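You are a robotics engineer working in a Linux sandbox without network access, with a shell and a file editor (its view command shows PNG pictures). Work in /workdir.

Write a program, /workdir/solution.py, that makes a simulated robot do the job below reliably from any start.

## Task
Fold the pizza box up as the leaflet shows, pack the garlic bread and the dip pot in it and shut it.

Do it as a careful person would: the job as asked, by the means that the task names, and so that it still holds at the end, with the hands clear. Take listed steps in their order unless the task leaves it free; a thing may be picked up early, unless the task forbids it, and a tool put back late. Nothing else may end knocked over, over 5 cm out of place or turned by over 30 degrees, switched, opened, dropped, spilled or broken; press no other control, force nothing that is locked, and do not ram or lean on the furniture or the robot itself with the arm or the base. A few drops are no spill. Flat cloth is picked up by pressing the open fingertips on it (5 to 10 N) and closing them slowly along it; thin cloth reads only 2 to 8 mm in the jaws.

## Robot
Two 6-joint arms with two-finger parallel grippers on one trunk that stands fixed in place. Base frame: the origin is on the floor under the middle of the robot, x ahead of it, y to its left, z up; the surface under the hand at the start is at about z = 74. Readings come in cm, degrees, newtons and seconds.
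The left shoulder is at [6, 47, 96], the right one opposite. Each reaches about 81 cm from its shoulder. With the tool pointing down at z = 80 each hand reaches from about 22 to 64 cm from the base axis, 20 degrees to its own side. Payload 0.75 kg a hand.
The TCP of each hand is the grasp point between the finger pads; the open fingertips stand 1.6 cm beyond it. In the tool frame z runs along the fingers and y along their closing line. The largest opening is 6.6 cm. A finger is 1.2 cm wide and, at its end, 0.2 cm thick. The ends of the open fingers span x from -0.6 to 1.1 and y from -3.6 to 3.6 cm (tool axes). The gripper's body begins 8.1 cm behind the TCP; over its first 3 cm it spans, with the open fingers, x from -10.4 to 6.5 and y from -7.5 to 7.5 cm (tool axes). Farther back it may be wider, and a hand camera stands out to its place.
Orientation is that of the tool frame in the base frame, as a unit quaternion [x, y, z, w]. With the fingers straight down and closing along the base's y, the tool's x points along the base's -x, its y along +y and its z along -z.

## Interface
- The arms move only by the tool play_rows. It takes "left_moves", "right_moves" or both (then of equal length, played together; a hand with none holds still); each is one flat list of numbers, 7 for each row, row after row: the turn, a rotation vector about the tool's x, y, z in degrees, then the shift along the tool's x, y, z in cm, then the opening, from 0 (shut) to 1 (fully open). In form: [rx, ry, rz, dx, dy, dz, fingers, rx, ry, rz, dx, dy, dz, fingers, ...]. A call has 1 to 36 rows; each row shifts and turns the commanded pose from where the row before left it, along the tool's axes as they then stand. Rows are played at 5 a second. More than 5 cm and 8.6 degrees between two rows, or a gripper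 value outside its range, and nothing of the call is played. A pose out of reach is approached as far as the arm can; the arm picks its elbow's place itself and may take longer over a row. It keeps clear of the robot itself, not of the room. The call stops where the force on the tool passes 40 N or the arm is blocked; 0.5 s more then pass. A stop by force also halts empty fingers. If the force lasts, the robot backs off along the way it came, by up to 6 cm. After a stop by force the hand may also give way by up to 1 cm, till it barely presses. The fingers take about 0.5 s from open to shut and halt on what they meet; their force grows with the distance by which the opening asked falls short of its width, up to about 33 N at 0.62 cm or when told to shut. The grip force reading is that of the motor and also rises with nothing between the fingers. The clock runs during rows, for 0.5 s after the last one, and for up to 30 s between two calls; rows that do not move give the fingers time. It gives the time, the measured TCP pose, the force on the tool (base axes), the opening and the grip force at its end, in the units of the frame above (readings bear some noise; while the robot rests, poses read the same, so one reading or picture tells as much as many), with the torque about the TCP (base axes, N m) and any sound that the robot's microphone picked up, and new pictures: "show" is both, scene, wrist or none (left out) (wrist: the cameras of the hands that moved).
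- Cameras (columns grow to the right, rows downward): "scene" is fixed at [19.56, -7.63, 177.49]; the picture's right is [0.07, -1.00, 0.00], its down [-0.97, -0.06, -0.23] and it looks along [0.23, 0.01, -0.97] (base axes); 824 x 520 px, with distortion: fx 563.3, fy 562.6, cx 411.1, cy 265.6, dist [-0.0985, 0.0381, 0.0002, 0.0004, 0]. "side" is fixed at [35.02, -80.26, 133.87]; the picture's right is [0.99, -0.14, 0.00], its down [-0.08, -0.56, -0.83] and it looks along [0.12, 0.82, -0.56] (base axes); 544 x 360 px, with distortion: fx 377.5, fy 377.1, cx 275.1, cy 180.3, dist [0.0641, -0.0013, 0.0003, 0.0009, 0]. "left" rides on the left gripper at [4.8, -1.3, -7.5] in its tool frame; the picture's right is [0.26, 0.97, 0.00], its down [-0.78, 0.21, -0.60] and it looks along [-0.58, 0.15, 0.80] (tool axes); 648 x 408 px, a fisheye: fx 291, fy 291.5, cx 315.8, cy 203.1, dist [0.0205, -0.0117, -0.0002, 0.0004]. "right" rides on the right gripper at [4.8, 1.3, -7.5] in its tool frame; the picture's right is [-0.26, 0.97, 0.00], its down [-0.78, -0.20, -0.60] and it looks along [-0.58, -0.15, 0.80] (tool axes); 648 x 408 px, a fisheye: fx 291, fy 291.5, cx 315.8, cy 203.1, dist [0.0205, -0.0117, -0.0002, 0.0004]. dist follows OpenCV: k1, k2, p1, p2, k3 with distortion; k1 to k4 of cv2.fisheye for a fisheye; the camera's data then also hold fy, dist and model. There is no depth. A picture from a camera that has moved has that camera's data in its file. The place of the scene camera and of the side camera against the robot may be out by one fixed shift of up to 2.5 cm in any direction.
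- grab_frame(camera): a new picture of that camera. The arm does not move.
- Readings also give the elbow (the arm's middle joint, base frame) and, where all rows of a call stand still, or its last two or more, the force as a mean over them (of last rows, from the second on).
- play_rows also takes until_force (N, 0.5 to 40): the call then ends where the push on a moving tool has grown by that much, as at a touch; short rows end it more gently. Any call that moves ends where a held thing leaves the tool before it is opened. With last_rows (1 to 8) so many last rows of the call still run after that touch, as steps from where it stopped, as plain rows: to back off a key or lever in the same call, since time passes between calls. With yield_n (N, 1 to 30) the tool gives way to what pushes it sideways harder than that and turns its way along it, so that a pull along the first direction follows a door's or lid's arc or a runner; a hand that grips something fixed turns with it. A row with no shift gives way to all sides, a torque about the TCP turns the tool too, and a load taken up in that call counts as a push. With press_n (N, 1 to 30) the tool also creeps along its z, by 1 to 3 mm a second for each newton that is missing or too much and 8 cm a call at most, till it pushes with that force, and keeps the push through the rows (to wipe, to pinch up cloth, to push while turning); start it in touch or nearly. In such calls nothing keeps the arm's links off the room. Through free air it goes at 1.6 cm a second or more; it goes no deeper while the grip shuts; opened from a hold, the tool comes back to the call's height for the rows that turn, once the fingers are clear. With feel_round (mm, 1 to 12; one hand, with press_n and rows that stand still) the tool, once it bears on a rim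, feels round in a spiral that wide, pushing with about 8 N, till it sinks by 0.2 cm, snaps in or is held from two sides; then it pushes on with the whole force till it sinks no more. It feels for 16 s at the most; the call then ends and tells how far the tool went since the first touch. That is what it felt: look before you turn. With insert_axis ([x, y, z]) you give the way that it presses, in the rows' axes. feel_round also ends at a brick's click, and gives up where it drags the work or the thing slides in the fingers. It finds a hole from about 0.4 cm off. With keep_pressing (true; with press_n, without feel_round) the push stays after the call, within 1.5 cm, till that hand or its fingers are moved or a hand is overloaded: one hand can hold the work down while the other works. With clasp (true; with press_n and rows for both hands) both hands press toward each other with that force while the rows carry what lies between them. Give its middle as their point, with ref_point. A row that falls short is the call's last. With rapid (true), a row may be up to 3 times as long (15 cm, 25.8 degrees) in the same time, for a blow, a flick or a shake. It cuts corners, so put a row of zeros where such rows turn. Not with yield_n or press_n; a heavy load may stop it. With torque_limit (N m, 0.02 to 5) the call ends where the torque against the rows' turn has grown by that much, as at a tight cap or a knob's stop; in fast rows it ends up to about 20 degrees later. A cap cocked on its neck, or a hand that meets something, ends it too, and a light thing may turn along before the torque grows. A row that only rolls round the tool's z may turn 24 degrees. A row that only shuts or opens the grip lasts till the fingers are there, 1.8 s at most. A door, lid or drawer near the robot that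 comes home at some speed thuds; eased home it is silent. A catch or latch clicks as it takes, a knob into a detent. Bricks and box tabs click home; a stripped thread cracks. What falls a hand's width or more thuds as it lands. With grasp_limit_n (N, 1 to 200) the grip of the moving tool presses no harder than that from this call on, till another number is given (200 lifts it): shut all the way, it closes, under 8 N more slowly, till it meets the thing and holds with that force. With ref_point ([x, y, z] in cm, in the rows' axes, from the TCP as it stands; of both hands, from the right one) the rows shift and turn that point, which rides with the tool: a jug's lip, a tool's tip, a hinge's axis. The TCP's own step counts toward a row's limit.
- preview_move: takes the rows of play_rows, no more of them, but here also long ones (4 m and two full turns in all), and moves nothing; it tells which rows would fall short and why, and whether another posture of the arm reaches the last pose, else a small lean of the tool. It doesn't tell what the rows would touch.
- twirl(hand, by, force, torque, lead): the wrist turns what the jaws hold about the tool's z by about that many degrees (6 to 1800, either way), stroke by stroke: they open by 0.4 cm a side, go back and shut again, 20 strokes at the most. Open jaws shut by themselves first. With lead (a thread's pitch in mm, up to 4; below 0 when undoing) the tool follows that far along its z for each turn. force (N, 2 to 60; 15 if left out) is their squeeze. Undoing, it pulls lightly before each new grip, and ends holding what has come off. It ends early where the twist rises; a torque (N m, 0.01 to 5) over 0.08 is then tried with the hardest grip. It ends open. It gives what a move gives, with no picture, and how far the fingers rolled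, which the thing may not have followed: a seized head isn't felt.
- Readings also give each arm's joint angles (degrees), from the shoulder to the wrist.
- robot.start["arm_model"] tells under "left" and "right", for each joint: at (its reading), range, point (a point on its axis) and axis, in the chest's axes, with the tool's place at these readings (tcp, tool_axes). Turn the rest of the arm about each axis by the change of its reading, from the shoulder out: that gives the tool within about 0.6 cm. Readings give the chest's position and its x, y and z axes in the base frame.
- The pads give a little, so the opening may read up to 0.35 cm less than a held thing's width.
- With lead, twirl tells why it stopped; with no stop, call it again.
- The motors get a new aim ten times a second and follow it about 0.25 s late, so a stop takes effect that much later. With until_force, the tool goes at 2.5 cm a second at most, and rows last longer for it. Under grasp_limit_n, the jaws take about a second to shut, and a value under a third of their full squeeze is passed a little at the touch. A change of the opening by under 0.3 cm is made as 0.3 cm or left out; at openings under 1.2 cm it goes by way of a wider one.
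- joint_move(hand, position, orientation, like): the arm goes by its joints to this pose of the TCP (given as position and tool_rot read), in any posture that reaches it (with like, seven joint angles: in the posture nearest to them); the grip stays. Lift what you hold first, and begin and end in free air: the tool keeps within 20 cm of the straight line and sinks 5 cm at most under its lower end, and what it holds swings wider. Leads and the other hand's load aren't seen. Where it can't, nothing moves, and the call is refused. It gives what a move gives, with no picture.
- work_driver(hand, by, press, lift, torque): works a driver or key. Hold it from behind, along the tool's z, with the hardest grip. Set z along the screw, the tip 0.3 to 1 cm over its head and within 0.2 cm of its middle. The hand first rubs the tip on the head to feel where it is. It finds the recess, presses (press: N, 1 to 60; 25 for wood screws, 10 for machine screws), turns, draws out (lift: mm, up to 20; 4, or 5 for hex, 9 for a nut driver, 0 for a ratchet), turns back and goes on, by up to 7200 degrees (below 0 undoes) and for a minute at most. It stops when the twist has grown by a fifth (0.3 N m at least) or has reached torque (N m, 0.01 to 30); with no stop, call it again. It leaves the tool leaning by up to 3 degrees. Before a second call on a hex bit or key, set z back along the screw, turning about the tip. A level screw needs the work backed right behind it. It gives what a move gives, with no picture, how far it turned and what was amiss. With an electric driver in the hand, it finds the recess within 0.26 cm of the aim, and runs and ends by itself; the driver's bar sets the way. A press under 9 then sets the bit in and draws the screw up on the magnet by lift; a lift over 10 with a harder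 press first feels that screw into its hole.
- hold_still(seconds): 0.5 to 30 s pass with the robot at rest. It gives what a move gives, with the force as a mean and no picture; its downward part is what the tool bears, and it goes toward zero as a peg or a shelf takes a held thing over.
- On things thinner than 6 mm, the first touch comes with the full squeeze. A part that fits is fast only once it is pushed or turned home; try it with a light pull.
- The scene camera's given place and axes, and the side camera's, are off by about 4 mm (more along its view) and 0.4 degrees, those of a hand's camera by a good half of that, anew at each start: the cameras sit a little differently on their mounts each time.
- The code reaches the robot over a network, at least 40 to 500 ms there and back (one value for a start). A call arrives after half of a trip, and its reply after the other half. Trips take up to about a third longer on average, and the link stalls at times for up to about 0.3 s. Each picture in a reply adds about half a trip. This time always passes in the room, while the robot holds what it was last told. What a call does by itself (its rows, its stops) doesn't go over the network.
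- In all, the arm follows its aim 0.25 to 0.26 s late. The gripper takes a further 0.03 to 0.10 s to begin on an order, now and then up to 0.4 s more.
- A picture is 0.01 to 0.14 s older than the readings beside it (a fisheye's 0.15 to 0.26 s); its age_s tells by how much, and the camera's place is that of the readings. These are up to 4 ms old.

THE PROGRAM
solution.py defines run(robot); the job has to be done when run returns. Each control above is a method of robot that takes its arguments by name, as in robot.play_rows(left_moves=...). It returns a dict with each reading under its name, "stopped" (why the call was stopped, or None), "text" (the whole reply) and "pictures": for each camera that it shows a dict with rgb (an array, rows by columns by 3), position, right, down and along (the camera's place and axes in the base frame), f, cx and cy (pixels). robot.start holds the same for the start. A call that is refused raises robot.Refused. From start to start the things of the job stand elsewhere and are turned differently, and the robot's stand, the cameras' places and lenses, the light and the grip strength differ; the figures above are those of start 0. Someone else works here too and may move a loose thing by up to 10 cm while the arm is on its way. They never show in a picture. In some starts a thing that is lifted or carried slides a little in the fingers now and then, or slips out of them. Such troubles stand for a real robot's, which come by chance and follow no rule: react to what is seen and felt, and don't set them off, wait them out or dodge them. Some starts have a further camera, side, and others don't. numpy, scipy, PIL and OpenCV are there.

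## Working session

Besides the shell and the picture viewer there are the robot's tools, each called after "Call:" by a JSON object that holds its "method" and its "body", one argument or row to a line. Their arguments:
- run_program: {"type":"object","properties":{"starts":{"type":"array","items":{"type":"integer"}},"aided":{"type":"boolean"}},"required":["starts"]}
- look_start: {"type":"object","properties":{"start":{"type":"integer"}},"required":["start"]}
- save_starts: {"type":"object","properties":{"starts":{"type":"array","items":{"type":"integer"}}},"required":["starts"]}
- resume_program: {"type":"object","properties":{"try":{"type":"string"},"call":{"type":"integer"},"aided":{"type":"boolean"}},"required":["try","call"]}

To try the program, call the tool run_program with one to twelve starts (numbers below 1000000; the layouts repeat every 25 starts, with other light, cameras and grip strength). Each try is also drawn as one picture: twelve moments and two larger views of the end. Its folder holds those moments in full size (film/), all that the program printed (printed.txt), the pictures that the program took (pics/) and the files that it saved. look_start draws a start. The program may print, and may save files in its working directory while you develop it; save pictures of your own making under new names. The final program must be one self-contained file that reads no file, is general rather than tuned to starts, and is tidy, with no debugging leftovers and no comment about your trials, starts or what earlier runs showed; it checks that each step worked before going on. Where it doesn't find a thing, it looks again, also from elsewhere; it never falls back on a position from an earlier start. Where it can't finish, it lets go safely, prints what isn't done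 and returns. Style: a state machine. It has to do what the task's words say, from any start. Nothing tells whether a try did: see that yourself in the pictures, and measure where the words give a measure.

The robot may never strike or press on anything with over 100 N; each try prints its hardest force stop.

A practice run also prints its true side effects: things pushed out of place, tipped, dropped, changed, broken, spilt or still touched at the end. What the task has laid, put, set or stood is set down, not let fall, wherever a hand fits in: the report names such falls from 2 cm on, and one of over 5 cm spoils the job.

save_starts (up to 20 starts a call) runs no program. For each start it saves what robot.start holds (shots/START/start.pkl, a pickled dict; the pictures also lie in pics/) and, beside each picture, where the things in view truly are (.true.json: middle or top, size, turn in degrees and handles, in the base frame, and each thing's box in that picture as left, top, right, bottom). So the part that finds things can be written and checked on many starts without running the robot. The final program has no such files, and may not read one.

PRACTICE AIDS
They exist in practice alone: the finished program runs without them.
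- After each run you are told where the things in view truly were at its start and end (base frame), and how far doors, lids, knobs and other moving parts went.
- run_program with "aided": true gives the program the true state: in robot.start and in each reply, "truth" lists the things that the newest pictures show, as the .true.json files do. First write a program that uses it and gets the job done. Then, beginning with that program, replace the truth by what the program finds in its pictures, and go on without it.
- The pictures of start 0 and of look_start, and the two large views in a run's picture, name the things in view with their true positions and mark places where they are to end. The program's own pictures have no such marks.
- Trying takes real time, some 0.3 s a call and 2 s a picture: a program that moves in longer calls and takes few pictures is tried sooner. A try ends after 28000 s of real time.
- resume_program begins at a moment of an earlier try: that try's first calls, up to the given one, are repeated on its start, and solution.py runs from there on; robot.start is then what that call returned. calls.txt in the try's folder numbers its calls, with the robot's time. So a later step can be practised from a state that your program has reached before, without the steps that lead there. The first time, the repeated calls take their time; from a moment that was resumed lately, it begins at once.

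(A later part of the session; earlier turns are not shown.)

```bash
cd /workdir && wc -l src/*.py dev/aid.py && cat mk.sh && cat src/g_job.py
```

```text
    72 src/a_geom.py
   292 src/b_arm.py
   238 src/c_see.py
    71 src/d_box.py
   417 src/e_eyes.py
   230 src/f_act.py
   560 src/g_job.py
   126 dev/aid.py
  2006 total
#!/bin/bash
# usage: mk.sh 'python code of run()'
cd /workdir; cat src/[a-g]_*.py dev/aid.py > solution.py; echo "$1" >> solution.py; python3 -m py_compile solution.py
# ---------------------------------------------------------------- the job

SQUEEZE = {"garlic bread": 4.5, "dip pot": 8}
HELD = (3.8, 5.25)
CARRIER = {"garlic bread": "left", "dip pot": "right"}
EAR_IN = {"back": 80, "front": 76}
WING_IN = 87
PAD_TILT = 14
FRONT_CHAIN = ("front", "top", "inner")
AT_WORK = {"survey": "", "make_room": "", "position": "", "sides": "side ear", "ears": "side ear", "hook": "front top ear",
           "front_wall": "front top inner", "back_wall": "back lid", "wings": "back lid wing", "crease_wings": "back lid wing",
           "flap": "back lid flap", "pack": "back lid", "shut": "back lid flap"}
EARS = [name for name in CREASES if "ear" in name.split()]


class Job(Hands):
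    """The state machine. A state is a method that does a step, checks it, and names the next state."""

    def look(self, **ranges):
        """Find the box anew; for the creases named: the least, the likely and the most angle."""
        return self.eyes.look(ranges)

    def about(self, less, more, *creases):
        """Ranges round the angles last seen."""
        return {name: self.box.angles[name] + np.array([-less, 0, more]) for name in creases}

    def find(self, name):
        """The bread or the pot; if it is hidden, the hands get out of the way."""
        for make_way in (None, self.stand_back, self.step_aside):
            if make_way:
                make_way()
            if thing := self.eyes.find(name):
                return thing
        raise Failed(f"the {name} is not to be seen")

    # -------- before folding

    def survey(self):
        self.step_aside()
        share = self.eyes.survey()
        self.step_aside()
        place = self.box.place
        if share < 0.7 or np.any(np.abs(self.look().place - place) > [0.5, 0.5, 1.5]):
            raise Failed("the views of the blank do not agree")
        return "make_room"

    def make_room(self):
        """Lay the bread and the pot aside if the blank or the hands need their place."""
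        for name, hand in CARRIER.items():
            arm = self.rig.arms[hand]
            x, y = (self.find(name).outline() * [1, arm.side, 0]).min(0)[:2]
            if not (y > 48 or (x > 49 and y > 36) if arm is self.fore else x > 50 and y > 42):
                self.carry(name, np.array([57, arm.side * 49, TABLE]), -X)
                self.travel(arm, self.aside(arm))
        return "position"

    def position(self):
        self.slide_to(self.station(39, -8, -18), 1.2)
        return "sides"

    def slide_to(self, goal, within):
        for attempt in range(7):
            off = goal - self.look().place
            if np.linalg.norm(off[:2]) < within and abs(off[2]) < 4:
                if attempt:
                    self.stand_back()
                return
            place = self.box.place + off * [1, 1, 1.25] / max(1, abs(off[2]) / 30)
            self.slide(place)
            self.eyes.expect((place + self.box.place) / 2, np.abs(place - self.box.place) / 2)
        raise Failed("the blank does not slide into reach")

    # -------- sides and ears

    def sides(self):
        for name in ("far", "near"):
            for attempt in range(7):
                if self.box.angles[name + " side"] > 80:
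                    break
                if attempt == 6:
                    raise Failed(f"the {name} side does not come up")
                self.slide_to(self.station(39, -8, -18), 2)
                self.fold_side(name)
        return "ears"

    def hold_for(self, sign, v):
        """Hold the card down beside a crease that runs along the box. Returns the hand that is to fold it, and its axes."""
        arm, away = (self.fore, 48) if sign > 0 else (self.aft, 40)
        holder, box = self.other(arm), self.box
        self.stand(holder, box.at(0, v), leaning(31, polar(away, self.own(holder), -sign * box.U)[0], -box.U), 17 if sign > 0 else 20)
        return arm, leaning(25, self.own(arm), -box.U)

    def fold_over(self, arm, R, sign, hinge, length, start, upto, height):
        out = sign * self.box.U
        if sign > 0:
            self.sweep(arm, turn(cross(Z, out) * 8) @ R, hinge, out, length, start, upto, 6, 10, height)
        else:
            self.sweep(arm, R, hinge, out, length, start, upto, 6, 10, height, heel=14)

    def fold_side(self, name):
        sign, side = SIDES[name], name + " side"
        v, height = 1.5 if sign > 0 else 3.0, 8
        arm, R = self.hold_for(sign, v)
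        box = self.look()
        for push in (14, 13, 15, 14, 12):
            if box.angles[side] < 13:
                out = sign * box.U
                self.pry(arm, peg(R, -out), box.at(sign * 9.17, v - sign * 0.7), out, 4.87, push, 8, 36, height,
                         brace=push - 4 if sign < 0 else 0)
                box, height = self.eyes.look({side: (0, 8, 40)}), 2
        if box.angles[side] >= 6:
            self.fold_over(arm, R, sign, box.at(sign * 9.17, v - sign * 6), 4.87, box.angles[side], 154, 8 if box.angles[side] > 15 else height)
        self.stand_back()
        self.eyes.look({side: (0, 88, 110), name + " front ear": (-60, -20, 5), name + " back ear": (-60, -20, 5)})

    def ears(self):
        for name in SIDES:
            for end, first in (("back", 156), ("front", 150)):
                for upto in (first, first + 7, first + 12, None):
                    if self.box.angles[f"{name} {end} ear"] > EAR_IN[end]:
                        break
                    if not upto:
                        raise Failed(f"the {name} {end} ear does not stay in")
                    self.fold_ear(name, end, upto)
        return "ears" if self.ears_out() else "hook"

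    def ears_out(self):
        """An ear that stands out blocks the wall that is to come up behind it."""
        return any(self.box.angles[f"{name} {end} ear"] <= EAR_IN[end] for name in SIDES for end in EAR_IN)

    def fold_ear(self, name, end, upto):
        sign, way, ear = SIDES[name], 1 if end == "back" else -1, f"{name} {end} ear"
        arm = self.aft if way > 0 else self.fore
        holder = self.other(arm)
        place = (34, 2 - 2 * way, -10) if sign > 0 else (40, -3 - 3 * way, -10 if way > 0 else 0)
        crowded = self.box.angles[f"{name} {'front' if way > 0 else 'back'} ear"] > 30
        self.haul(holder, self.side_grip(holder, sign, -way * (5.2 if crowded else 5.8)), self.station(*place))
        box = self.eyes.look({name + " side": (80, 90, 100)} | self.about(25, 15, ear))

        def at(angle, pull):
            along, round_ = polar(angle, way * box.V, -sign * box.U)
            point = box.at(sign * 9.17, way * 9.32, 2.7) + 4.2 * along
            R = tool_axes(-Z + along * (along @ self.relief(arm, point)), sign * along)
            return Pose(point + 0.3 * pull * round_, R, 0.9, 1.5 * pull * round_)

        last = self.fork(arm, at, np.clip(box.angles[ear], -20, 80), upto, Z, 8)
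        self.go(arm, last.but(5 * Z))
        self.let_go(holder)
        self.stand_back()
        self.eyes.look(self.about(40, 15, *EARS) | {ear: (-50, 84, 110), name + " side": (70, 88, 105)})

    # -------- the front wall

    def hook(self):
        """Crease the top of the front wall, so that one hand can roll it over the ears."""
        if self.box.angles["top"] > 50:
            return "front_wall"
        self.haul(self.aft, self.side_grip(self.aft, 1, 2), self.station(35.5, 2.5, 0))
        self.let_go(self.aft)
        box = self.look()
        if box.angles["top"] < 20:
            self.stand(self.aft, box.at(0, 0), leaning(25, box.V, -box.U), 17)
            self.loosen(self.fore, "inner", -19.97, ("front",), 0.8, (8, 10, 6), 5, 40)
            self.bend_top()
        self.stand(self.aft, self.box.at(0, 2), leaning(27, self.box.V, -self.box.U), 17)
        box = self.look(front=(0, 5, 20), top=(0, 35, 60))
        R = leaning(25, 0.15 * box.U - box.V, -box.U)
        self.sweep(self.fore, R, box.at(0, -14.55), -box.V, 5.42, box.angles["front"] + box.angles["top"], 130, 4, 5, 2)
        if self.look(front=(0, 8, 25), top=(0, 70, 100)).angles["top"] < 50:
            raise Failed("the top of the front wall does not take its crease")
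        return "front_wall"

    def loosen(self, arm, panel, v, creases, enough, pushes, pull, upto):
        """Pry up an end of the blank till its edge stays off the table."""
        box, way = self.look(), np.sign(v)
        for attempt in range(8):
            if box.on(panel, [0, v, -CARD / 2])[2] > TABLE + enough:
                return
            out = way * box.V
            self.pry(arm, pad(leaning(PAD_TILT, out, -box.U), -out, 3.2), box.at(0, way * 9.65), out, abs(v) - 9.65,
                     pushes[attempt % len(pushes)], pull, upto, 8 if attempt == 0 else 2)
            box = self.eyes.look({crease: (0, 3, 22) for crease in creases})
        raise Failed("an end of the blank does not come off the table")

    def bend_top(self):
        box = self.box
        R = leaning(35, 0.15 * box.U - box.V, -box.U)
        _, v, height = box.local(box.on("inner", [0, -19.97, 0]))
        self.travel(self.fore, pad(R, box.V, 2.6)(box.at(0, v - 1.2, 0.5)), 2)
        self.go(self.fore, pad(R, box.V, 2.6)(box.at(0, v + 0.6 * (min(height, 2) - 0.5), 0.25)), step=0.5)
        self.rig.settle(self.fore)
        self.stand(self.aft, box.at(0, -12.4), leaning(35, box.V, -box.U), 17)
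        box = self.look(front=(0, 0, 5), top=(0, 4, 15))

        def at(angle, pull=0):
            along, round_ = polar(angle, -box.V, Z)
            finger = pad(R, box.V, np.interp(angle, [10, 55], [2.6, 1.6]))
            return finger(box.at(0, -14.55) + 4.8 * along, pull * (round_ - 0.6 * along))

        self.go(self.fore, *[at(a, 7) for a in range(6, 36, 5)], *[at(a, 5) for a in range(40, 71, 6)])
        self.dwell(3)
        self.go(self.fore, at(55), at(40), at(30).but(-1.5 * box.V), step=1.2)

    def front_wall(self):
        self.stand(self.aft, self.box.at(0, 5.5), leaning(27, self.box.V, -self.box.U))
        if self.look().angles["front"] < 35:
            self.raise_front()
            if self.look(front=(0, 50, 70)).angles["front"] < 35:
                raise Failed("the front wall does not come up")
        self.roll_over()
        clicked = self.work_tabs_home()
        self.let_go(self.fore)
        self.stand_back()
        angles = self.look(front=(35, 90, 95), top=(60, 84, 105), inner=(0, 96, 105)).angles
        if angles["front"] < 80 or not (clicked or angles["top"] + angles["inner"] > 170):
            raise Failed("the tabs of the inner wall are not in their slots")
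        return "back_wall"

    def raise_front(self):
        box = self.box
        finger = peg(leaning(38, 0.15 * box.U - box.V, -box.U), box.V)

        def at(angle, pull=0, off=0):
            along, round_ = polar(angle, -box.V, Z)
            point = (box.at(0, -9.65 - off, 0.15) + np.interp(angle, [20, 50], [5.0, 4.0]) * along
                     - np.interp(angle, [20, 50, 90], [0.3, 0.6, 0.15]) * round_)
            return finger(point, pull * (round_ - np.interp(angle, [20, 60], [1.2, 0]) * along))

        self.travel(self.fore, at(6, 0, 3.2).but(0.3 * Z), 7)
        self.go(self.fore, at(6, 0, 1), at(6), at(6, 2), *[at(a, 5) for a in range(10, 46, 5)], step=0.6)
        self.go(self.fore, *[at(a, 5) for a in range(48, 89, 5)])
        self.dwell(5)
        self.go(self.fore, *[at(a) for a in (80, 70, 60, 50)], at(45, 0, 1.5), step=1.2)

    def straddle(self, v, height, lean, width, force=NO_PUSH):
        """The fore hand astride the front wall, given by the tip of its outer finger."""
        box = self.box
        R = tool_axes(-Z + tan(lean) * box.V + np.interp(lean, [10, 30], [0.12, -0.1]) * box.U, -box.U)
        return pad(R, box.V, width)(box.at(0, v, height), force)

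    def roll_over(self):
        """The outer finger holds the wall upright while the inner one turns the inner wall down."""
        box, arm = self.box, self.fore
        front, top, inner = (box.angles[name] for name in FRONT_CHAIN)

        def contact(front, top, inner, radius):
            return box.local(box.but(front=front, top=top, inner=inner).on("inner", [0, -15.24 - radius, -CARD / 2]))[1:]

        def span(point, outer_height, force):
            dv, dh = point - [-9.8, min(outer_height, point[1])]
            return self.straddle(-9.8, point[1] - dh, np.degrees(np.arctan2(dh, dv)), np.hypot(dv, dh), force)

        lean, top = 44, min(top + 4, 90)
        width = (contact(90, top, inner, 2.4)[0] + 9.8) / cos(lean)
        rising = [self.straddle(*(contact(a, top, inner, 2.4) - width * np.array([cos(lean), sin(lean)])), lean, width, push * box.V)
                  for a, push in zip(np.linspace(front, 90, 7), (0, 2, 3, 4, 4, 4, 4))]
        self.travel(arm, rising[0].but(0.6 * Z - 1.5 * box.V), 8)
        self.rig.settle(arm)
        self.go(arm, *rising, step=1)
        held = box.local(rising[-1].tip)[2] - width / 2 * sin(lean)
        self.go(arm, *[span(contact(90, top + t * (92 - top), inner, 2.4 + 1.3 * t), held + t * (3.4 - held), 3 * box.V - 4 * t * Z)
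                       for t in np.linspace(0.2, 1, 5)], step=0.5, swing=3)
        for angles in ((10, 20, 30), (40, 50, 60)):
            self.go(arm, *[span(contact(90, 92, max(a, inner), 3.7), 3.4, 3 * cos(a) * box.V - 6 * cos(a) * Z) for a in angles], step=0.4, swing=3)
        self.go(arm, self.straddle(-9.9, 0.6, 0, 3.1), step=0.3)

    def work_tabs_home(self):
        """Squeeze the double wall and rock it: the tabs creep over the floor till they click into their slots."""
        arm, self.rig.heard = self.fore, ""
        squeeze = arm.goal.but(width=0, force=NO_PUSH)
        self.go(arm, squeeze, squeeze, squeeze)
        for lean in (4, 12, 4, -4) * 8:
            if "click" in self.rig.heard:
                break
            pose = self.straddle(-9.8, 0.6, lean, arm.width, -6 * self.box.V).but(width=0)
            self.go(arm, pose, pose)
        pose = self.straddle(-9.8, 0.6, 0, arm.width).but(width=0)
        self.go(arm, pose, pose)
        return "click" in self.rig.heard

    # -------- the lid

    def back_wall(self):
        """Raise the back wall and the lid. That is done again after the wings, which are creased on the table."""
        box = self.box
        again = min(box.angles[name + " wing"] for name in SIDES) > WING_IN
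        self.stand(self.fore, box.at(0, 2), leaning(25, -box.V, -box.U), 14)
        self.loosen(self.aft, "flap", 37.02, ("back", "lid"), 1.0, (9, 7, 11), 1.5, 32)
        box = self.box

        def at(back, lid, width=2.0):
            raised, finger = box.but(back=back, lid=lid), pad(leaning(35, box.V, -box.U), -box.V, width)
            if back + lid > 55:
                return finger(raised.on("flap", [0, 35, -CARD / 2]))
            point = raised.on("flap", [0, 37.02, -CARD / 2]) - 2 * polar(55, box.V, Z)[0]
            return finger(point + max(0.0, TABLE + 0.3 - point[2]) * polar(55, box.V, Z)[0])

        back, lid = box.angles["back"], box.angles["lid"]
        self.travel(self.aft, at(back, lid, 5).but(2.5 * box.V), 2)
        self.go(self.aft, at(back, lid, 5), at(back, lid, 5), at(back + 1, lid, 3.5), *[at(a, min(11, lid + a - back)) for a in np.linspace(back + 3, 77 if again else 92, 14)])
        self.dwell(5)
        down = [at(a, 0) for a in (np.linspace(70, 28, 5) if again else np.linspace(85, 40, 5))]
        self.go(self.aft, *down, down[-1].but(3 * box.V + 3 * Z))
        angles = self.look(back=(0, 22 if again else 32, 70), lid=(0, 8, 35)).angles
        if angles["back"] < 5 or angles["back"] + angles["lid"] < 16:
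            raise Failed("the back wall does not come up")
        self.haul(self.fore, self.front_grip, self.station(38.5, -1, 3))
        self.let_go(self.fore)
        return "flap" if again else "wings"

    def see_lid(self, **ranges):
        return self.eyes.look(self.about(20, 12, "back") | self.about(10, 10, "lid") | ranges)

    def wings(self):
        """Start the wings' creases while the lid is up."""
        box = self.see_lid()
        self.stand(self.fore, box.at(0, 4), leaning(25, -box.V, -box.U), 14)
        for name in ("far", "near"):
            for attempt in range(4):
                if self.see_lid(**({name + " wing": (0, 45, 90)} if attempt else {})).angles[name + " wing"] > 20:
                    break
                if attempt == 3:
                    raise Failed(f"the {name} wing does not take its crease")
                self.fork_wing(name)
                self.stand_back(self.aft)
        self.stand(self.aft, self.box.at(0, 23), tool_axes(-Z, self.box.V), 8, self.box.height() + 4)
        self.dwell(4)
        self.stand_back()
        self.look(back=(-2, 2, 25), lid=(-10, 1, 10))
        return "crease_wings"

    def crease_wings(self):
        """Turn the wings right over on the table, so that they spring back to a little over square."""
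        for name in ("far", "near"):
            sign, wing = SIDES[name], name + " wing"
            for upto in (162, 168, 174, None):
                if self.box.angles[wing] > WING_IN + 3 * bool(upto):
                    break
                if not upto:
                    raise Failed(f"the {wing} does not stay in")
                self.haul(self.fore, self.front_grip, self.station(35.5, -29, -12))
                self.let_go(self.fore)
                arm, R = self.hold_for(sign, 27 if sign > 0 else 22.5)
                box = self.look(back=(-3, 2, 15), lid=(-10, 0, 10))
                self.fold_over(arm, R, sign, box.at(sign * 8.7, 21.5 if sign > 0 else 28), 4.14, box.angles[wing], upto, 8)
                self.stand_back()
                self.eyes.look({wing: (20, 96, 125), "back": (-3, 2, 15), "lid": (-10, 1, 10)})
        self.haul(self.fore, self.front_grip, self.station(35.5, 2.5, 0))
        self.let_go(self.fore)
        return "back_wall"

    def fork_wing(self, name):
        box, sign = self.box, SIDES[name]
        across, up, normal = box.frame("lid")[0].T

        def at(angle, pull):
            along, round_ = polar(angle, sign * across, normal)
            slope = np.interp(along @ box.U, [-1, -0.7, 0, 1], [0, 0.22, 0.7, 0.12])
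            point = box.on("lid", [sign * 8.7, 28.8, 0]) + (3.2 - 1.5 * slope) * along
            return Pose(point + 0.25 * pull * round_, tool_axes(-up - slope * along, along), 0.6, pull * round_)

        last = self.fork(self.aft, at, box.angles[name + " wing"], 105, up, box.height() + 4, 2)
        self.go(self.aft, last.but(5 * up))

    def flap(self):
        """The flap is left springy: its push on the inner wall keeps the lid shut."""
        for attempt in range(4):
            self.stand_back()
            box = self.see_lid(flap=(-10, 56 if attempt else self.box.angles["flap"], 85))
            if box.angles["flap"] > 48:
                return "pack"
            _, up, normal = box.frame("lid")[0].T

            def at(angle, _):
                along = polar(angle, up, normal)[0]
                return Pose(box.on("lid", [0, 32.87, 0]) + 1.2 * along, tool_axes(-along, -box.U), 0.6)

            last = self.fork(self.aft, at, box.angles["flap"], 116, up, box.height() + 4, 4)
            self.go(self.aft, last.but(-5 * last.R[:, 2]))
        raise Failed("the flap does not take its crease")

    # -------- the bread and the pot

    def grasp_for(self, arm, thing, place, way):
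        """Tool axes for taking a thing and for setting it down lengthwise along 'way', leaning that way."""
        def strain(point, R):
            q, stretch = arm.posture(Pose(point, R, 0))
            return (max(0, stretch - 52) ** 2 + max(0, 22 - stretch) ** 2 + max(0, 28 - q[4]) + max(0, q[4] - 100)
                    + max(0, abs(q[5]) - 150))

        best = (np.inf,)
        for end in thing.ends():
            for lean, tip in itertools.product((0, 10, 20, 30), (0, -6, 6, -12, 12)):
                R = turn(end * tip) @ leaning(lean, end, end)
                S = turn(Z * np.degrees(np.arctan2(cross(end, way)[2], end @ way))) @ R
                cost = strain(thing.centre, R) + strain(place, S) + 0.05 * lean + 0.05 * tip ** 2 + abs(arm.posture(Pose(thing.centre, R, 0))[0][5]) / 200
                best = min(best, (cost, R, S), key=lambda choice: choice[0])
        return best[1:]

    def hover(self, arm, name, place, way):
        """Bring the open hand over a thing. Returns its poses for taking the thing and for setting it down."""
        thing = None
        for _ in range(6):
            thing = before = thing or self.find(name)
            R, S = self.grasp_for(arm, thing, place, way)
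            lift = (0.35 + 0.52 * abs(R[2, 0]) + 3.3 * abs(R[2, 1])) * Z
            near = np.linalg.norm(arm.goal.tip - thing.centre) < 9
            self.travel(arm, Pose(thing.centre + lift + 5 * Z, R, OPENING), 0 if near else self.box.height() + 5)
            self.rig.settle(arm)
            thing = self.eyes.close_up(thing, arm)
            if thing and thing.distance(before) < 0.5:
                return Pose(thing.centre + lift, R, OPENING), Pose(place + lift, S, 0)
        raise Failed(f"the {name} does not stay in its place")

    def carry(self, name, place, way, route=()):
        """Take a thing, carry it low by way of some points, and set it down."""
        arm = self.rig.arms[CARRIER[name]]
        grasp, down = self.hover(arm, name, place, way)
        self.go(arm, grasp.but(2 * Z), grasp, step=1)
        for _ in range(7):
            before = arm.width
            self.go(arm, *[grasp.but(width=0)] * 4, grasp_limit_n=SQUEEZE[name])
            if before - arm.width < 0.12:
                if arm.width < HELD[1]:
                    break
                grasp, down = grasp.but(0.2 * Z), down.but(0.2 * Z)    # fingers that rub on the table do not close
        width = arm.width
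        if HELD[0] < width < HELD[1]:
            self.go(arm, grasp.but(1.5 * Z, width=0), step=0.8, free=True, carrying=True)
        if not HELD[0] < arm.width < HELD[1] or width - arm.width > 0.4:
            raise Failed(f"the {name} is not in the fingers")
        stops = [arm.goal.but(Z), *[down.but(point - place) for point in route or [place + 2.5 * Z]]]
        self.go(arm, stops[0], *[pose for a, b in zip(stops, stops[1:]) for pose in arm.across(a, b)], down.but(1.5 * Z), free=True, carrying=True)
        self.go(arm, down, down.but(-0.1 * Z), step=0.5, carrying=True)
        free = down.but(width=min(OPENING, arm.width + 1.2))
        self.go(arm, free, free, free, free.but(8 * Z), grasp_limit_n=FULL_GRIP)

    def pack(self):
        for name in ("dip pot", "garlic bread"):
            arm = self.rig.arms[CARRIER[name]]
            box = self.see_lid()
            if not self.packed(name):
                u, v = (3.3, 3.5 if arm is self.aft else -3.5) if name == "dip pot" else (-2.8, 0.3)
                route = [(18, 24, 2.5), (15, 13, 6.3)] if arm is self.aft else [(u + 6, -26, 2.5), (u + 3, -19, 6.3)]
                self.carry(name, box.at(u, v, CARD), self.own(arm), [box.at(*point) for point in route + [(u, v, 6.3)]])
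                self.stand_back()
                if not self.packed(name):
                    raise Failed(f"the {name} does not lie in the box")
        return "shut"

    def packed(self, name):
        u, v, _ = np.abs(self.box.local(self.find(name).outline())).max(0)
        return u < 7.8 and v < 8.5

    # -------- shutting

    def shut(self):
        if not self.is_shut():
            self.lower_lid()
            for attempt in range(4):
                if self.tuck():
                    break
            self.stand_back()
            self.dwell(3)
            self.look(back=(20, 88, 95), lid=(20, 94, 100), flap=(20, 85, 100))
            if not self.is_shut():
                raise Failed("the lid does not stay shut")
        return "done"

    def is_shut(self):
        angles = self.box.angles
        return angles["back"] > 80 and angles["back"] + angles["lid"] > 173

    def on_lid(self, back, lid, radius, lean, width=SHUT, force=0):
        """The aft hand's upper finger on the outside of the lid, at a radius from the lid's crease."""
        box, R = self.box, leaning(lean, self.box.V, -self.box.U)
        point = box.but(back=back, lid=lid).on("lid", [0, 14.55 + radius, -0.27])
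        return Pose(point - R[:, 1] * np.sign(R[2, 1]) * (width / 2 + 0.1), R, width, -force * Z)

    def astride(self, lid, force=0):
        """The aft hand with one finger on the lid and the other behind the back wall."""
        return self.on_lid(90, lid, 5.2, np.interp(lid, [55, 68, 80], [40, 37, 33]), OPENING, force)

    def lower_lid(self):
        """Bring the lid over till it is ajar; the fore hand keeps the box from sliding away."""
        box, fore, aft = self.see_lid(), self.fore, self.aft
        stop = peg(leaning(50, -box.V, -box.U), box.V)
        self.travel(fore, stop(box.at(0, -10.6, 3.3)), 9)
        self.go(fore, stop(box.at(0, -9.9, 3.3)), step=0.4)
        back, lid = box.angles["back"], box.angles["lid"]
        under = self.on_lid(back, lid, 16.5, 50).but(-1.6 * Z)
        self.travel(aft, under.but(5 * box.V + Z), box.height() + 4)
        self.go(aft, under)
        steps = ((back + 10, lid, 16, 50), (55, 5, 16, 48), (75, 14, 14, 45), (85, 25, 9, 45), (90, 40, 5.5, 42, 4))
        self.go(aft, *[self.on_lid(*step) for step in steps], self.astride(55), self.astride(68), step=1.2)

    def tuck(self):
        """The fore hand bends the flap in, leads it down behind the front wall and presses the lid home."""
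        fore, aft = self.fore, self.aft
        R = leaning(38, -self.box.V, -self.box.U)
        clear = Pose(self.box.at(0, -15, 8), R, SHUT)
        self.go(fore, *fore.across(fore.goal, fore.goal.but(-2.5 * self.box.V)), clear, free=True)
        self.go(aft, self.astride(70), step=0.5)
        box = self.look(back=(80, 89, 95), lid=(55, 64, 85), flap=(30, 55, 85))
        back, lid, flap = (box.angles[name] for name in ("back", "lid", "flap"))

        def at(back, lid, flap, push=0, off=0):
            R_flap, _ = box.but(back=back, lid=lid, flap=flap).frame("flap")
            point = box.but(back=back, lid=lid, flap=flap).on("flap", [0, 32.87 + 2.8, -CARD / 2 - 0.3 - off])
            return Pose(point, R, SHUT, push * R_flap[:, 2])

        self.go(fore, at(back, lid, flap, 0, 1.2), free=True)
        self.rig.settle(fore)
        self.go(fore, *[at(back, lid, a, np.interp(a, [flap, 107], [0, 8])) for a in np.linspace(flap, 107, 8)], step=0.5)
        lids = np.linspace(lid, 170 - back, 6)[1:]
        self.together({fore: [at(back, a, 102, 8) for a in lids], aft: [self.astride(a, 5) for a in lids]}, step=5)
        self.go(aft, self.astride(82, 9))
        clear = fore.goal.but(-2.5 * box.V + Z, force=NO_PUSH)
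        self.go(fore, clear, step=0.6)
        if self.look(back=(78, 88, 95), lid=(70, 88, 97), flap=(20, 85, 105)).angles["flap"] < 58:
            return False

        def press(height, force=0):
            return Pose(box.at(0, -6.5, height), leaning(25, -box.V, -box.U), SHUT, -force * Z)

        self.go(fore, clear.but(5 * Z), press(11))
        heights = np.linspace(8.5, 5.3, 6)
        self.together({fore: [press(h, 4) for h in heights], aft: [self.astride(a, 6) for a in np.linspace(82, 90, 6)]}, step=5)
        self.go(fore, press(5.2, 7))
        home = box.local(fore.now().tip)[2] < 6.0
        if home:
            self.dwell(6)
            self.go(aft, self.astride(90).but(Z), self.astride(90).but(3 * Z + box.V), step=0.5)
        self.go(fore, press(5.8), press(9), step=0.6)
        return home

    # -------- running the states

    def recover(self, state):
        """Let go, lift the hands clear and look at everything anew."""
        self.rig.relax()
        arms = self.rig.arms.values()
        self.together({arm: [arm.goal.but(width=OPENING if arm.width > 3 else arm.width + 2.5)] * 3 for arm in arms if arm.goal.width < SHUT}
                      or {arm: [arm.goal] for arm in arms}, grasp_limit_n=FULL_GRIP)
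        self.together({arm: [arm.goal.but(-6 * arm.goal.R[:, 2])] for arm in arms})
        self.stand_back()
        self.eyes.look({name: (-50 if name in EARS else -3, angle, 110) for name, angle in self.box.angles.items() if name.split()[-1] in AT_WORK[state]})

    def run(self, state="survey"):
        setbacks = collections.Counter()
        while state != "done":
            try:
                state = getattr(self, state)()
            except Failed as trouble:
                setbacks[state] += 1
                print(f"{state}: {trouble}")
                self.recover(state)
                if setbacks[state] > 2:
                    return
```

```bash
cd /workdir && cat src/a_geom.py src/b_arm.py
```

```text
"""Folds the pizza box, packs the garlic bread and the dip pot in it and shuts it.

Lengths are in cm, angles in degrees, forces in N.
"""
import collections
import itertools
import re

import cv2
import numpy as np
from scipy.ndimage import map_coordinates
from scipy.optimize import least_squares
from scipy.spatial.transform import Rotation

X, Y, Z = np.eye(3)
HANDS = ("left", "right")
TABLE = 74.0
OPENING = 6.6
TIP = np.array([0.36, 0.0, 1.69])    # middle of the fingers' ends, in tool axes


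class Failed(Exception):
    """A step could not be done."""


# ---------------------------------------------------------------- geometry

def unit(v):
    v = np.asarray(v, float)
    return v / np.linalg.norm(v)


def cross(a, b):
    return np.array([a[1] * b[2] - a[2] * b[1], a[2] * b[0] - a[0] * b[2], a[0] * b[1] - a[1] * b[0]])


def turn(vector):
    """Rotation matrix of a rotation vector."""
    return cv2.Rodrigues(np.radians(np.asarray(vector, float)))[0]


def turn_vector(matrix):
    return np.degrees(Rotation.from_matrix(matrix).as_rotvec())


def sin(angle):
    return np.sin(np.radians(angle))


def cos(angle):
    return np.cos(np.radians(angle))


def tan(angle):
    return np.tan(np.radians(angle))


def tool_axes(z, x):
    """Tool orientation with the fingers along z and the hand camera towards x."""
    z = unit(z)
    x = unit(x - np.dot(x, z) * z)
    return np.stack([x, cross(z, x), z], 1)


def leaning(angle, way, x):
    """Fingers down, with the gripper's body leaning the given way."""
    return tool_axes(-Z - tan(angle) * unit(way), x)


DOWN = tool_axes(-Z, -X)


# ---------------------------------------------------------------- arms

JOINTS = [0, 1, 3, 4, 5, 6]                                   # the entries of a joint reading that move
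STIFFNESS = np.radians([165.0, 180.0, 380.0, 42.0, 110.0, 20.0])   # N m per degree
FRICTION = np.array([0.15, 0.43, 0.40, 0.20, 0.30, 0.24])     # lag of an unloaded joint
FRICTION_PER_LOAD = np.array([0.0, 0.09, 0.0, 0.0, 0.0, 0.0])
SAG_PER_LOAD = np.array([0.0, -0.18, -0.11, -1.0, -0.4, 0.0])


class Kinematics:
    def __init__(self, model, chest):
        self.zero = np.array(model["at"])[JOINTS]
        self.points = np.array(model["point"])[JOINTS] + chest
        self.axes = np.array([unit(model["axis"][j]) for j in JOINTS])
        self.limits = np.array(model["range"])[JOINTS]
        self.tcp = np.array(model["tcp"]) + chest
        self.tool = Rotation.from_matrix(np.array(model["tool_axes"]).T).as_matrix()
        self.upright = self.chain(np.zeros(6))

    def chain(self, q):
        """TCP, tool axes, and a point and the axis of each joint."""
        R, t, points, axes = np.eye(3), np.zeros(3), [], []
        for axis, point, change in zip(self.axes, self.points, q - self.zero):
            points.append(R @ point + t)
            axes.append(R @ axis)
            S = turn(axis * change)
            t, R = t + R @ (point - S @ point), R @ S
        return R @ self.tcp + t, R @ self.tool, np.array(points), np.array(axes)

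    def pose(self, q):
        return self.chain(q)[:2]

    def posture(self, p, R):
        """Joint angles for a TCP pose with the elbow up and the wrist bent down, and the arm's stretch."""
        tcp, _, points, axes = self.upright
        upper, lower = points[2] - points[1], points[4] - points[2]
        a, b = np.linalg.norm(upper), np.linalg.norm(lower)
        wrist = p - np.linalg.norm(tcp - points[4]) * R[:, 2] - points[1]
        stretch, crook = np.linalg.norm(wrist), np.arctan2(upper[0], upper[2])
        bend = np.arccos(np.clip((stretch ** 2 - a * a - b * b) / (2 * a * b), -1, 1))
        rise = np.arccos(wrist[2] / stretch) - np.arctan2(b * np.sin(bend), a + b * np.cos(bend))
        yaw, shoulder, elbow = np.degrees([np.arctan2(wrist[1], wrist[0]), rise - crook, bend + crook])
        S = (turn(Z * yaw) @ turn(Y * (shoulder + elbow))).T @ R
        hand = np.degrees([np.arctan2(S[1, 2], S[0, 2]), np.arccos(np.clip(S[2, 2], -1, 1)), np.arctan2(S[2, 1], -S[2, 0])])
        return np.r_[yaw, shoulder, elbow, hand] * np.sign(axes.sum(1)), stretch

    def solve(self, p, R):
        """Exact joint angles for a TCP pose, or None."""
        q, _ = self.posture(p, R)
        for _ in range(12):
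            at, S, points, axes = self.chain(q)
            error = np.r_[p - at, 20 * np.radians(turn_vector(R @ S.T))]
            if np.linalg.norm(error) < 0.003:
                inside = np.all((q > self.limits[:, 0] + 1) & (q < self.limits[:, 1] - 1))
                return q if inside else None
            J = np.c_[np.cross(axes, at - points), 20 * axes].T
            step = np.degrees(np.linalg.solve(J.T @ J + 0.05 * np.eye(6), J.T @ error))
            q = q + step * min(1.0, 15 / np.abs(step).max())
        return None

    def torques(self, q, force):
        """Joint torques of the arm's own weight, and those that give a force at the fingertips."""
        p, R, points, axes = self.chain(q)
        masses = (((points[1] + points[2]) / 2, 7.8, 2), ((points[2] + points[4]) / 2, 6.9, 3), (p - 11 * R[:, 2], 8.8, 6))
        weight = np.zeros(6)
        for place, newtons, carried in masses:
            weight[:carried] -= newtons * np.cross(axes, place - points)[:carried, 2] / 100
        return weight, np.cross(axes, p + R @ TIP - points) @ force / 100


class Pose:
    """A goal of a hand: where the middle of the fingertips is, the tool axes, the opening and the push."""

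    def __init__(self, tip, R, width, force=(0, 0, 0)):
        self.tip, self.R, self.width, self.force = np.asarray(tip, float), R, width, np.asarray(force, float)

    def but(self, by=(0, 0, 0), **changes):
        fields = dict(tip=self.tip + by, R=self.R, width=self.width, force=self.force)
        return Pose(**{**fields, **changes})

    def towards(self, other, t):
        R = self.R @ turn(t * turn_vector(self.R.T @ other.R))
        return Pose(self.tip + t * (other.tip - self.tip), R, self.width + t * (other.width - self.width),
                    self.force + t * (other.force - self.force))


class Arm:
    """One arm: takes true fingertip poses and makes up for joint offsets, sag and friction."""

    def __init__(self, name, start):
        self.name = name
        self.side = 1 if name == "left" else -1
        self.kin = Kinematics(start["arm_model"][name], np.array(start["chest position"]))
        self.shoulder = self.kin.upright[2][1]
        self.offset = np.zeros(6)        # true joint angles less their readings
        self.trim = np.zeros((2, 6))     # learnt extra lag, running backwards and forwards
        self.way = np.ones(6)
        self.read(start)
        self.rest()
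        self.command, self.adrift = self.reading, True

    def read(self, reply):
        self.joints = reply[self.name + "_joint angles"]
        self.q = np.array(self.joints)[JOINTS]
        self.width = reply[self.name + "_gripper_width"]
        self.reading = (np.array(reply[self.name + "_position"]),
                        Rotation.from_quat(reply[self.name + "_tool_rot"]).as_matrix())

    def rest(self):
        """Take the present place as the goal."""
        self.aim, self.sent, self.goal = self.q, self.q, self.now()

    def now(self):
        p, R = self.kin.pose(self.q + self.offset)
        return Pose(p + R @ TIP, R, self.width)

    def posture(self, pose):
        return self.kin.posture(pose.tip - pose.R @ TIP, pose.R)

    def joints_for(self, pose):
        q = self.kin.solve(pose.tip - pose.R @ TIP, pose.R)
        return None if q is None else q - self.offset

    def across(self, start, end):
        """Waypoints on a straight line, with the tool turning the way its joints allow."""
        first, last = self.posture(start)[0], self.posture(end)[0]
        n = 1 + int(np.abs(last - first).max() / 30)
        return [start.towards(end, i / n).but(R=self.kin.pose(first + i / n * (last - first))[1]) for i in range(1, n)] + [end]

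    def lag(self, q, way, force):
        """How far the command must lead the joints."""
        weight, push = self.kin.torques(q, force)
        friction = (FRICTION + FRICTION_PER_LOAD * np.abs(weight)) * way + (self.trim[1] - self.trim[0]) * way / 2
        return friction + SAG_PER_LOAD * weight + self.trim.mean(0) + push / STIFFNESS

    def strained(self, q, force):
        """Joint angles with the little that a push moves them on."""
        return q + 0.25 * self.kin.torques(q, force)[1] / STIFFNESS

    def path(self, waypoints, step, swing):
        poses, last = [], self.goal
        for goal in waypoints:
            size = max(np.linalg.norm(goal.tip - last.tip) / step, np.linalg.norm(turn_vector(last.R.T @ goal.R)) / swing)
            n = max(1, int(np.ceil(size - 1e-6)))
            poses += [last.towards(goal, (i + 1) / n) for i in range(n)]
            last = goal
        return poses

    def plan(self, poses):
        """For each pose: itself, its joint angles, the joints' directions and the angles to ask for."""
        rows, q, way, turned_at = [], self.aim, self.way, self.strained(self.aim, self.goal.force)
        for pose in poses:
            before, q = q, self.joints_for(pose)
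            if q is None or np.abs(q - before).max() > 60:
                raise Failed(f"the {self.name} hand does not reach {np.round(pose.tip, 1)}")
            at = self.strained(q, pose.force)
            way = np.where((at - turned_at) * way < -0.08, -way, way)
            turned_at = np.where((at - turned_at) * way > 0, at, turned_at)
            rows.append((pose, q, way, q + self.lag(q, way, pose.force)))
        return rows

    def learn(self, before):
        """After a move through free air: note how far each joint that moved has lagged."""
        moved = (self.q - before) * self.way > 0.25
        surprise = np.clip(self.sent - self.q - self.lag(self.aim, self.way, np.zeros(3)), -0.8, 0.8)
        gain = np.array([0.5, 0.8, 0.7, 0.4, 0.4, 0.4])
        for row, sign in enumerate((-1, 1)):
            self.trim[row] += moved * gain * surprise * np.where(self.way == sign, 1.0, 0.3)


class Rig:
    """Both arms and the cameras."""

    def __init__(self, robot):
        self.robot = robot
        self.arms = {name: Arm(name, robot.start) for name in HANDS}
        self.cameras = list(robot.start["pictures"])
        self.heard = ""

    def take(self, reply):
        for arm in self.arms.values():
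            arm.read(reply)
        self.heard += reply["text"]
        return reply

    def pin(self, arm):
        """Rows count from the commanded pose, which no reading tells. A move by the joints on the spot sets it."""
        p, R = arm.kin.pose(arm.q + arm.lag(arm.q, np.zeros(6), np.zeros(3)))
        try:
            reply = self.take(self.robot.joint_move(hand=arm.name, position=p.tolist(), like=list(arm.joints),
                                                    orientation=Rotation.from_matrix(R).as_quat().tolist()))
        except self.robot.Refused:
            return
        arm.command, arm.adrift = (arm.reading, True) if reply["stopped"] else ((p, R), False)

    def move(self, paths, step=3.5, swing=7.5, free=False, carrying=False, **options):
        """Play the waypoints of one or both arms together. False if the robot stopped on the way."""
        for arm in paths:
            if free and arm.adrift:
                self.pin(arm)
        plans = {arm: arm.plan(arm.path(way, step, swing)) for arm, way in paths.items()}
        return self.play(plans, free, options, carrying)

    @staticmethod
    def rows(plans):
        """The plans as rows within the robot's limits; each with its step of the plan and the commanded pose."""
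        rows, commands = [], {arm: arm.command for arm in plans}
        for i in range(max(len(plan) for plan in plans.values())):
            steps = {arm: plan[min(i, len(plan) - 1)] for arm, plan in plans.items()}
            ends = {arm: arm.kin.pose(step[3]) for arm, step in steps.items()}
            shifts = {arm: ends[arm][0] - commands[arm][0] for arm in plans}
            turns = {arm: turn_vector(commands[arm][1].T @ ends[arm][1]) for arm in plans}
            parts = 1 + int(max(max(np.linalg.norm(shifts[a]) / 4.9, np.linalg.norm(turns[a]) / 8.5) for a in plans))
            for _ in range(parts):
                row = {}
                for arm, step in steps.items():
                    p, R = commands[arm]
                    opening = min(1.0, max(0.0, step[0].width / OPENING))
                    commands[arm] = (p + shifts[arm] / parts, R @ turn(turns[arm] / parts))
                    row[arm] = ([*(turns[arm] / parts), *(R.T @ shifts[arm] / parts), opening], step, commands[arm])
                rows.append(row)
        return rows

    def play(self, plans, free, options, carrying=False):
        """Card that slips in the jaws stops the robot too; unless something is carried, the move then goes on."""
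        before, rows = {arm: arm.q for arm in plans}, self.rows(plans)
        while rows:
            chunk = rows[:36]
            moves = {arm.name + "_moves": [float(v) for row in chunk for v in row[arm][0]] for arm in chunk[0]}
            reply = self.take(self.robot.play_rows(**moves, **options))
            if "out of reach" in reply["text"]:
                self.relax()
                raise Failed("a pose is out of reach")
            stop = reply["stopped"] and re.search(r"row (\d+)", reply["stopped"])
            done = min(int(stop.group(1)), len(chunk)) if stop else len(chunk)
            for arm, (_, step, command) in chunk[done - 1].items():
                (arm.goal, arm.aim, arm.way, arm.sent), arm.command = step, command
            rows = rows[done:]
            if reply["stopped"]:
                if carrying or "left the tool" not in reply["stopped"]:
                    self.relax()
                    return False
                self.pin_both()
                rows = self.rows({arm: [(arm.goal, arm.aim, arm.way, arm.sent)] + [row[arm][1] for row in rows if arm in row]
                                  for arm in self.arms.values()})
        if free:
            for arm in plans:
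                if not arm.adrift:
                    arm.learn(before[arm])
        return True

    def pin_both(self):
        """A stop leaves both arms commanded to about where they are."""
        for arm in self.arms.values():
            arm.command, arm.adrift = arm.reading, True
        for arm in self.arms.values():
            self.pin(arm)

    def relax(self):
        """Give up the goals of both arms."""
        self.pin_both()
        for arm in self.arms.values():
            width = arm.goal.width
            arm.rest()
            arm.goal.width = width

    def settle(self, *arms, within=0.12):
        """In free air: correct what is left of the error."""
        for _ in range(3):
            plans = {}
            for arm in arms:
                if np.linalg.norm(arm.now().tip - arm.goal.tip) > within:
                    error = arm.aim - arm.q
                    way = np.where(np.abs(error) > 0.11, np.sign(error), arm.way)
                    sent = np.where(way == arm.way, arm.sent + error * (error * way > 0.06), arm.aim + arm.lag(arm.aim, way, np.zeros(3)))
                    plans[arm] = [(arm.goal, arm.aim, way, sent)]
            if not plans:
                break
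            self.play(plans, True, {})

    def press(self, arm, force):
        """Push from where the tool touches. Friction is only partly made up for: it counts toward the force stop."""
        way = 0.6 * np.sign(arm.kin.torques(arm.q, force)[1])
        goal = arm.now().but(force=force, width=arm.goal.width)
        rows = [(goal, arm.q, np.sign(way), arm.q + arm.lag(arm.q, way * k, force * k)) for k in (0.6, 1.0)]
        return self.play({arm: rows}, False, {})

    def picture(self, camera):
        picture = self.robot.grab_frame(camera=camera)["pictures"][camera]
        return View(camera, picture, self.arms.get(camera))
```

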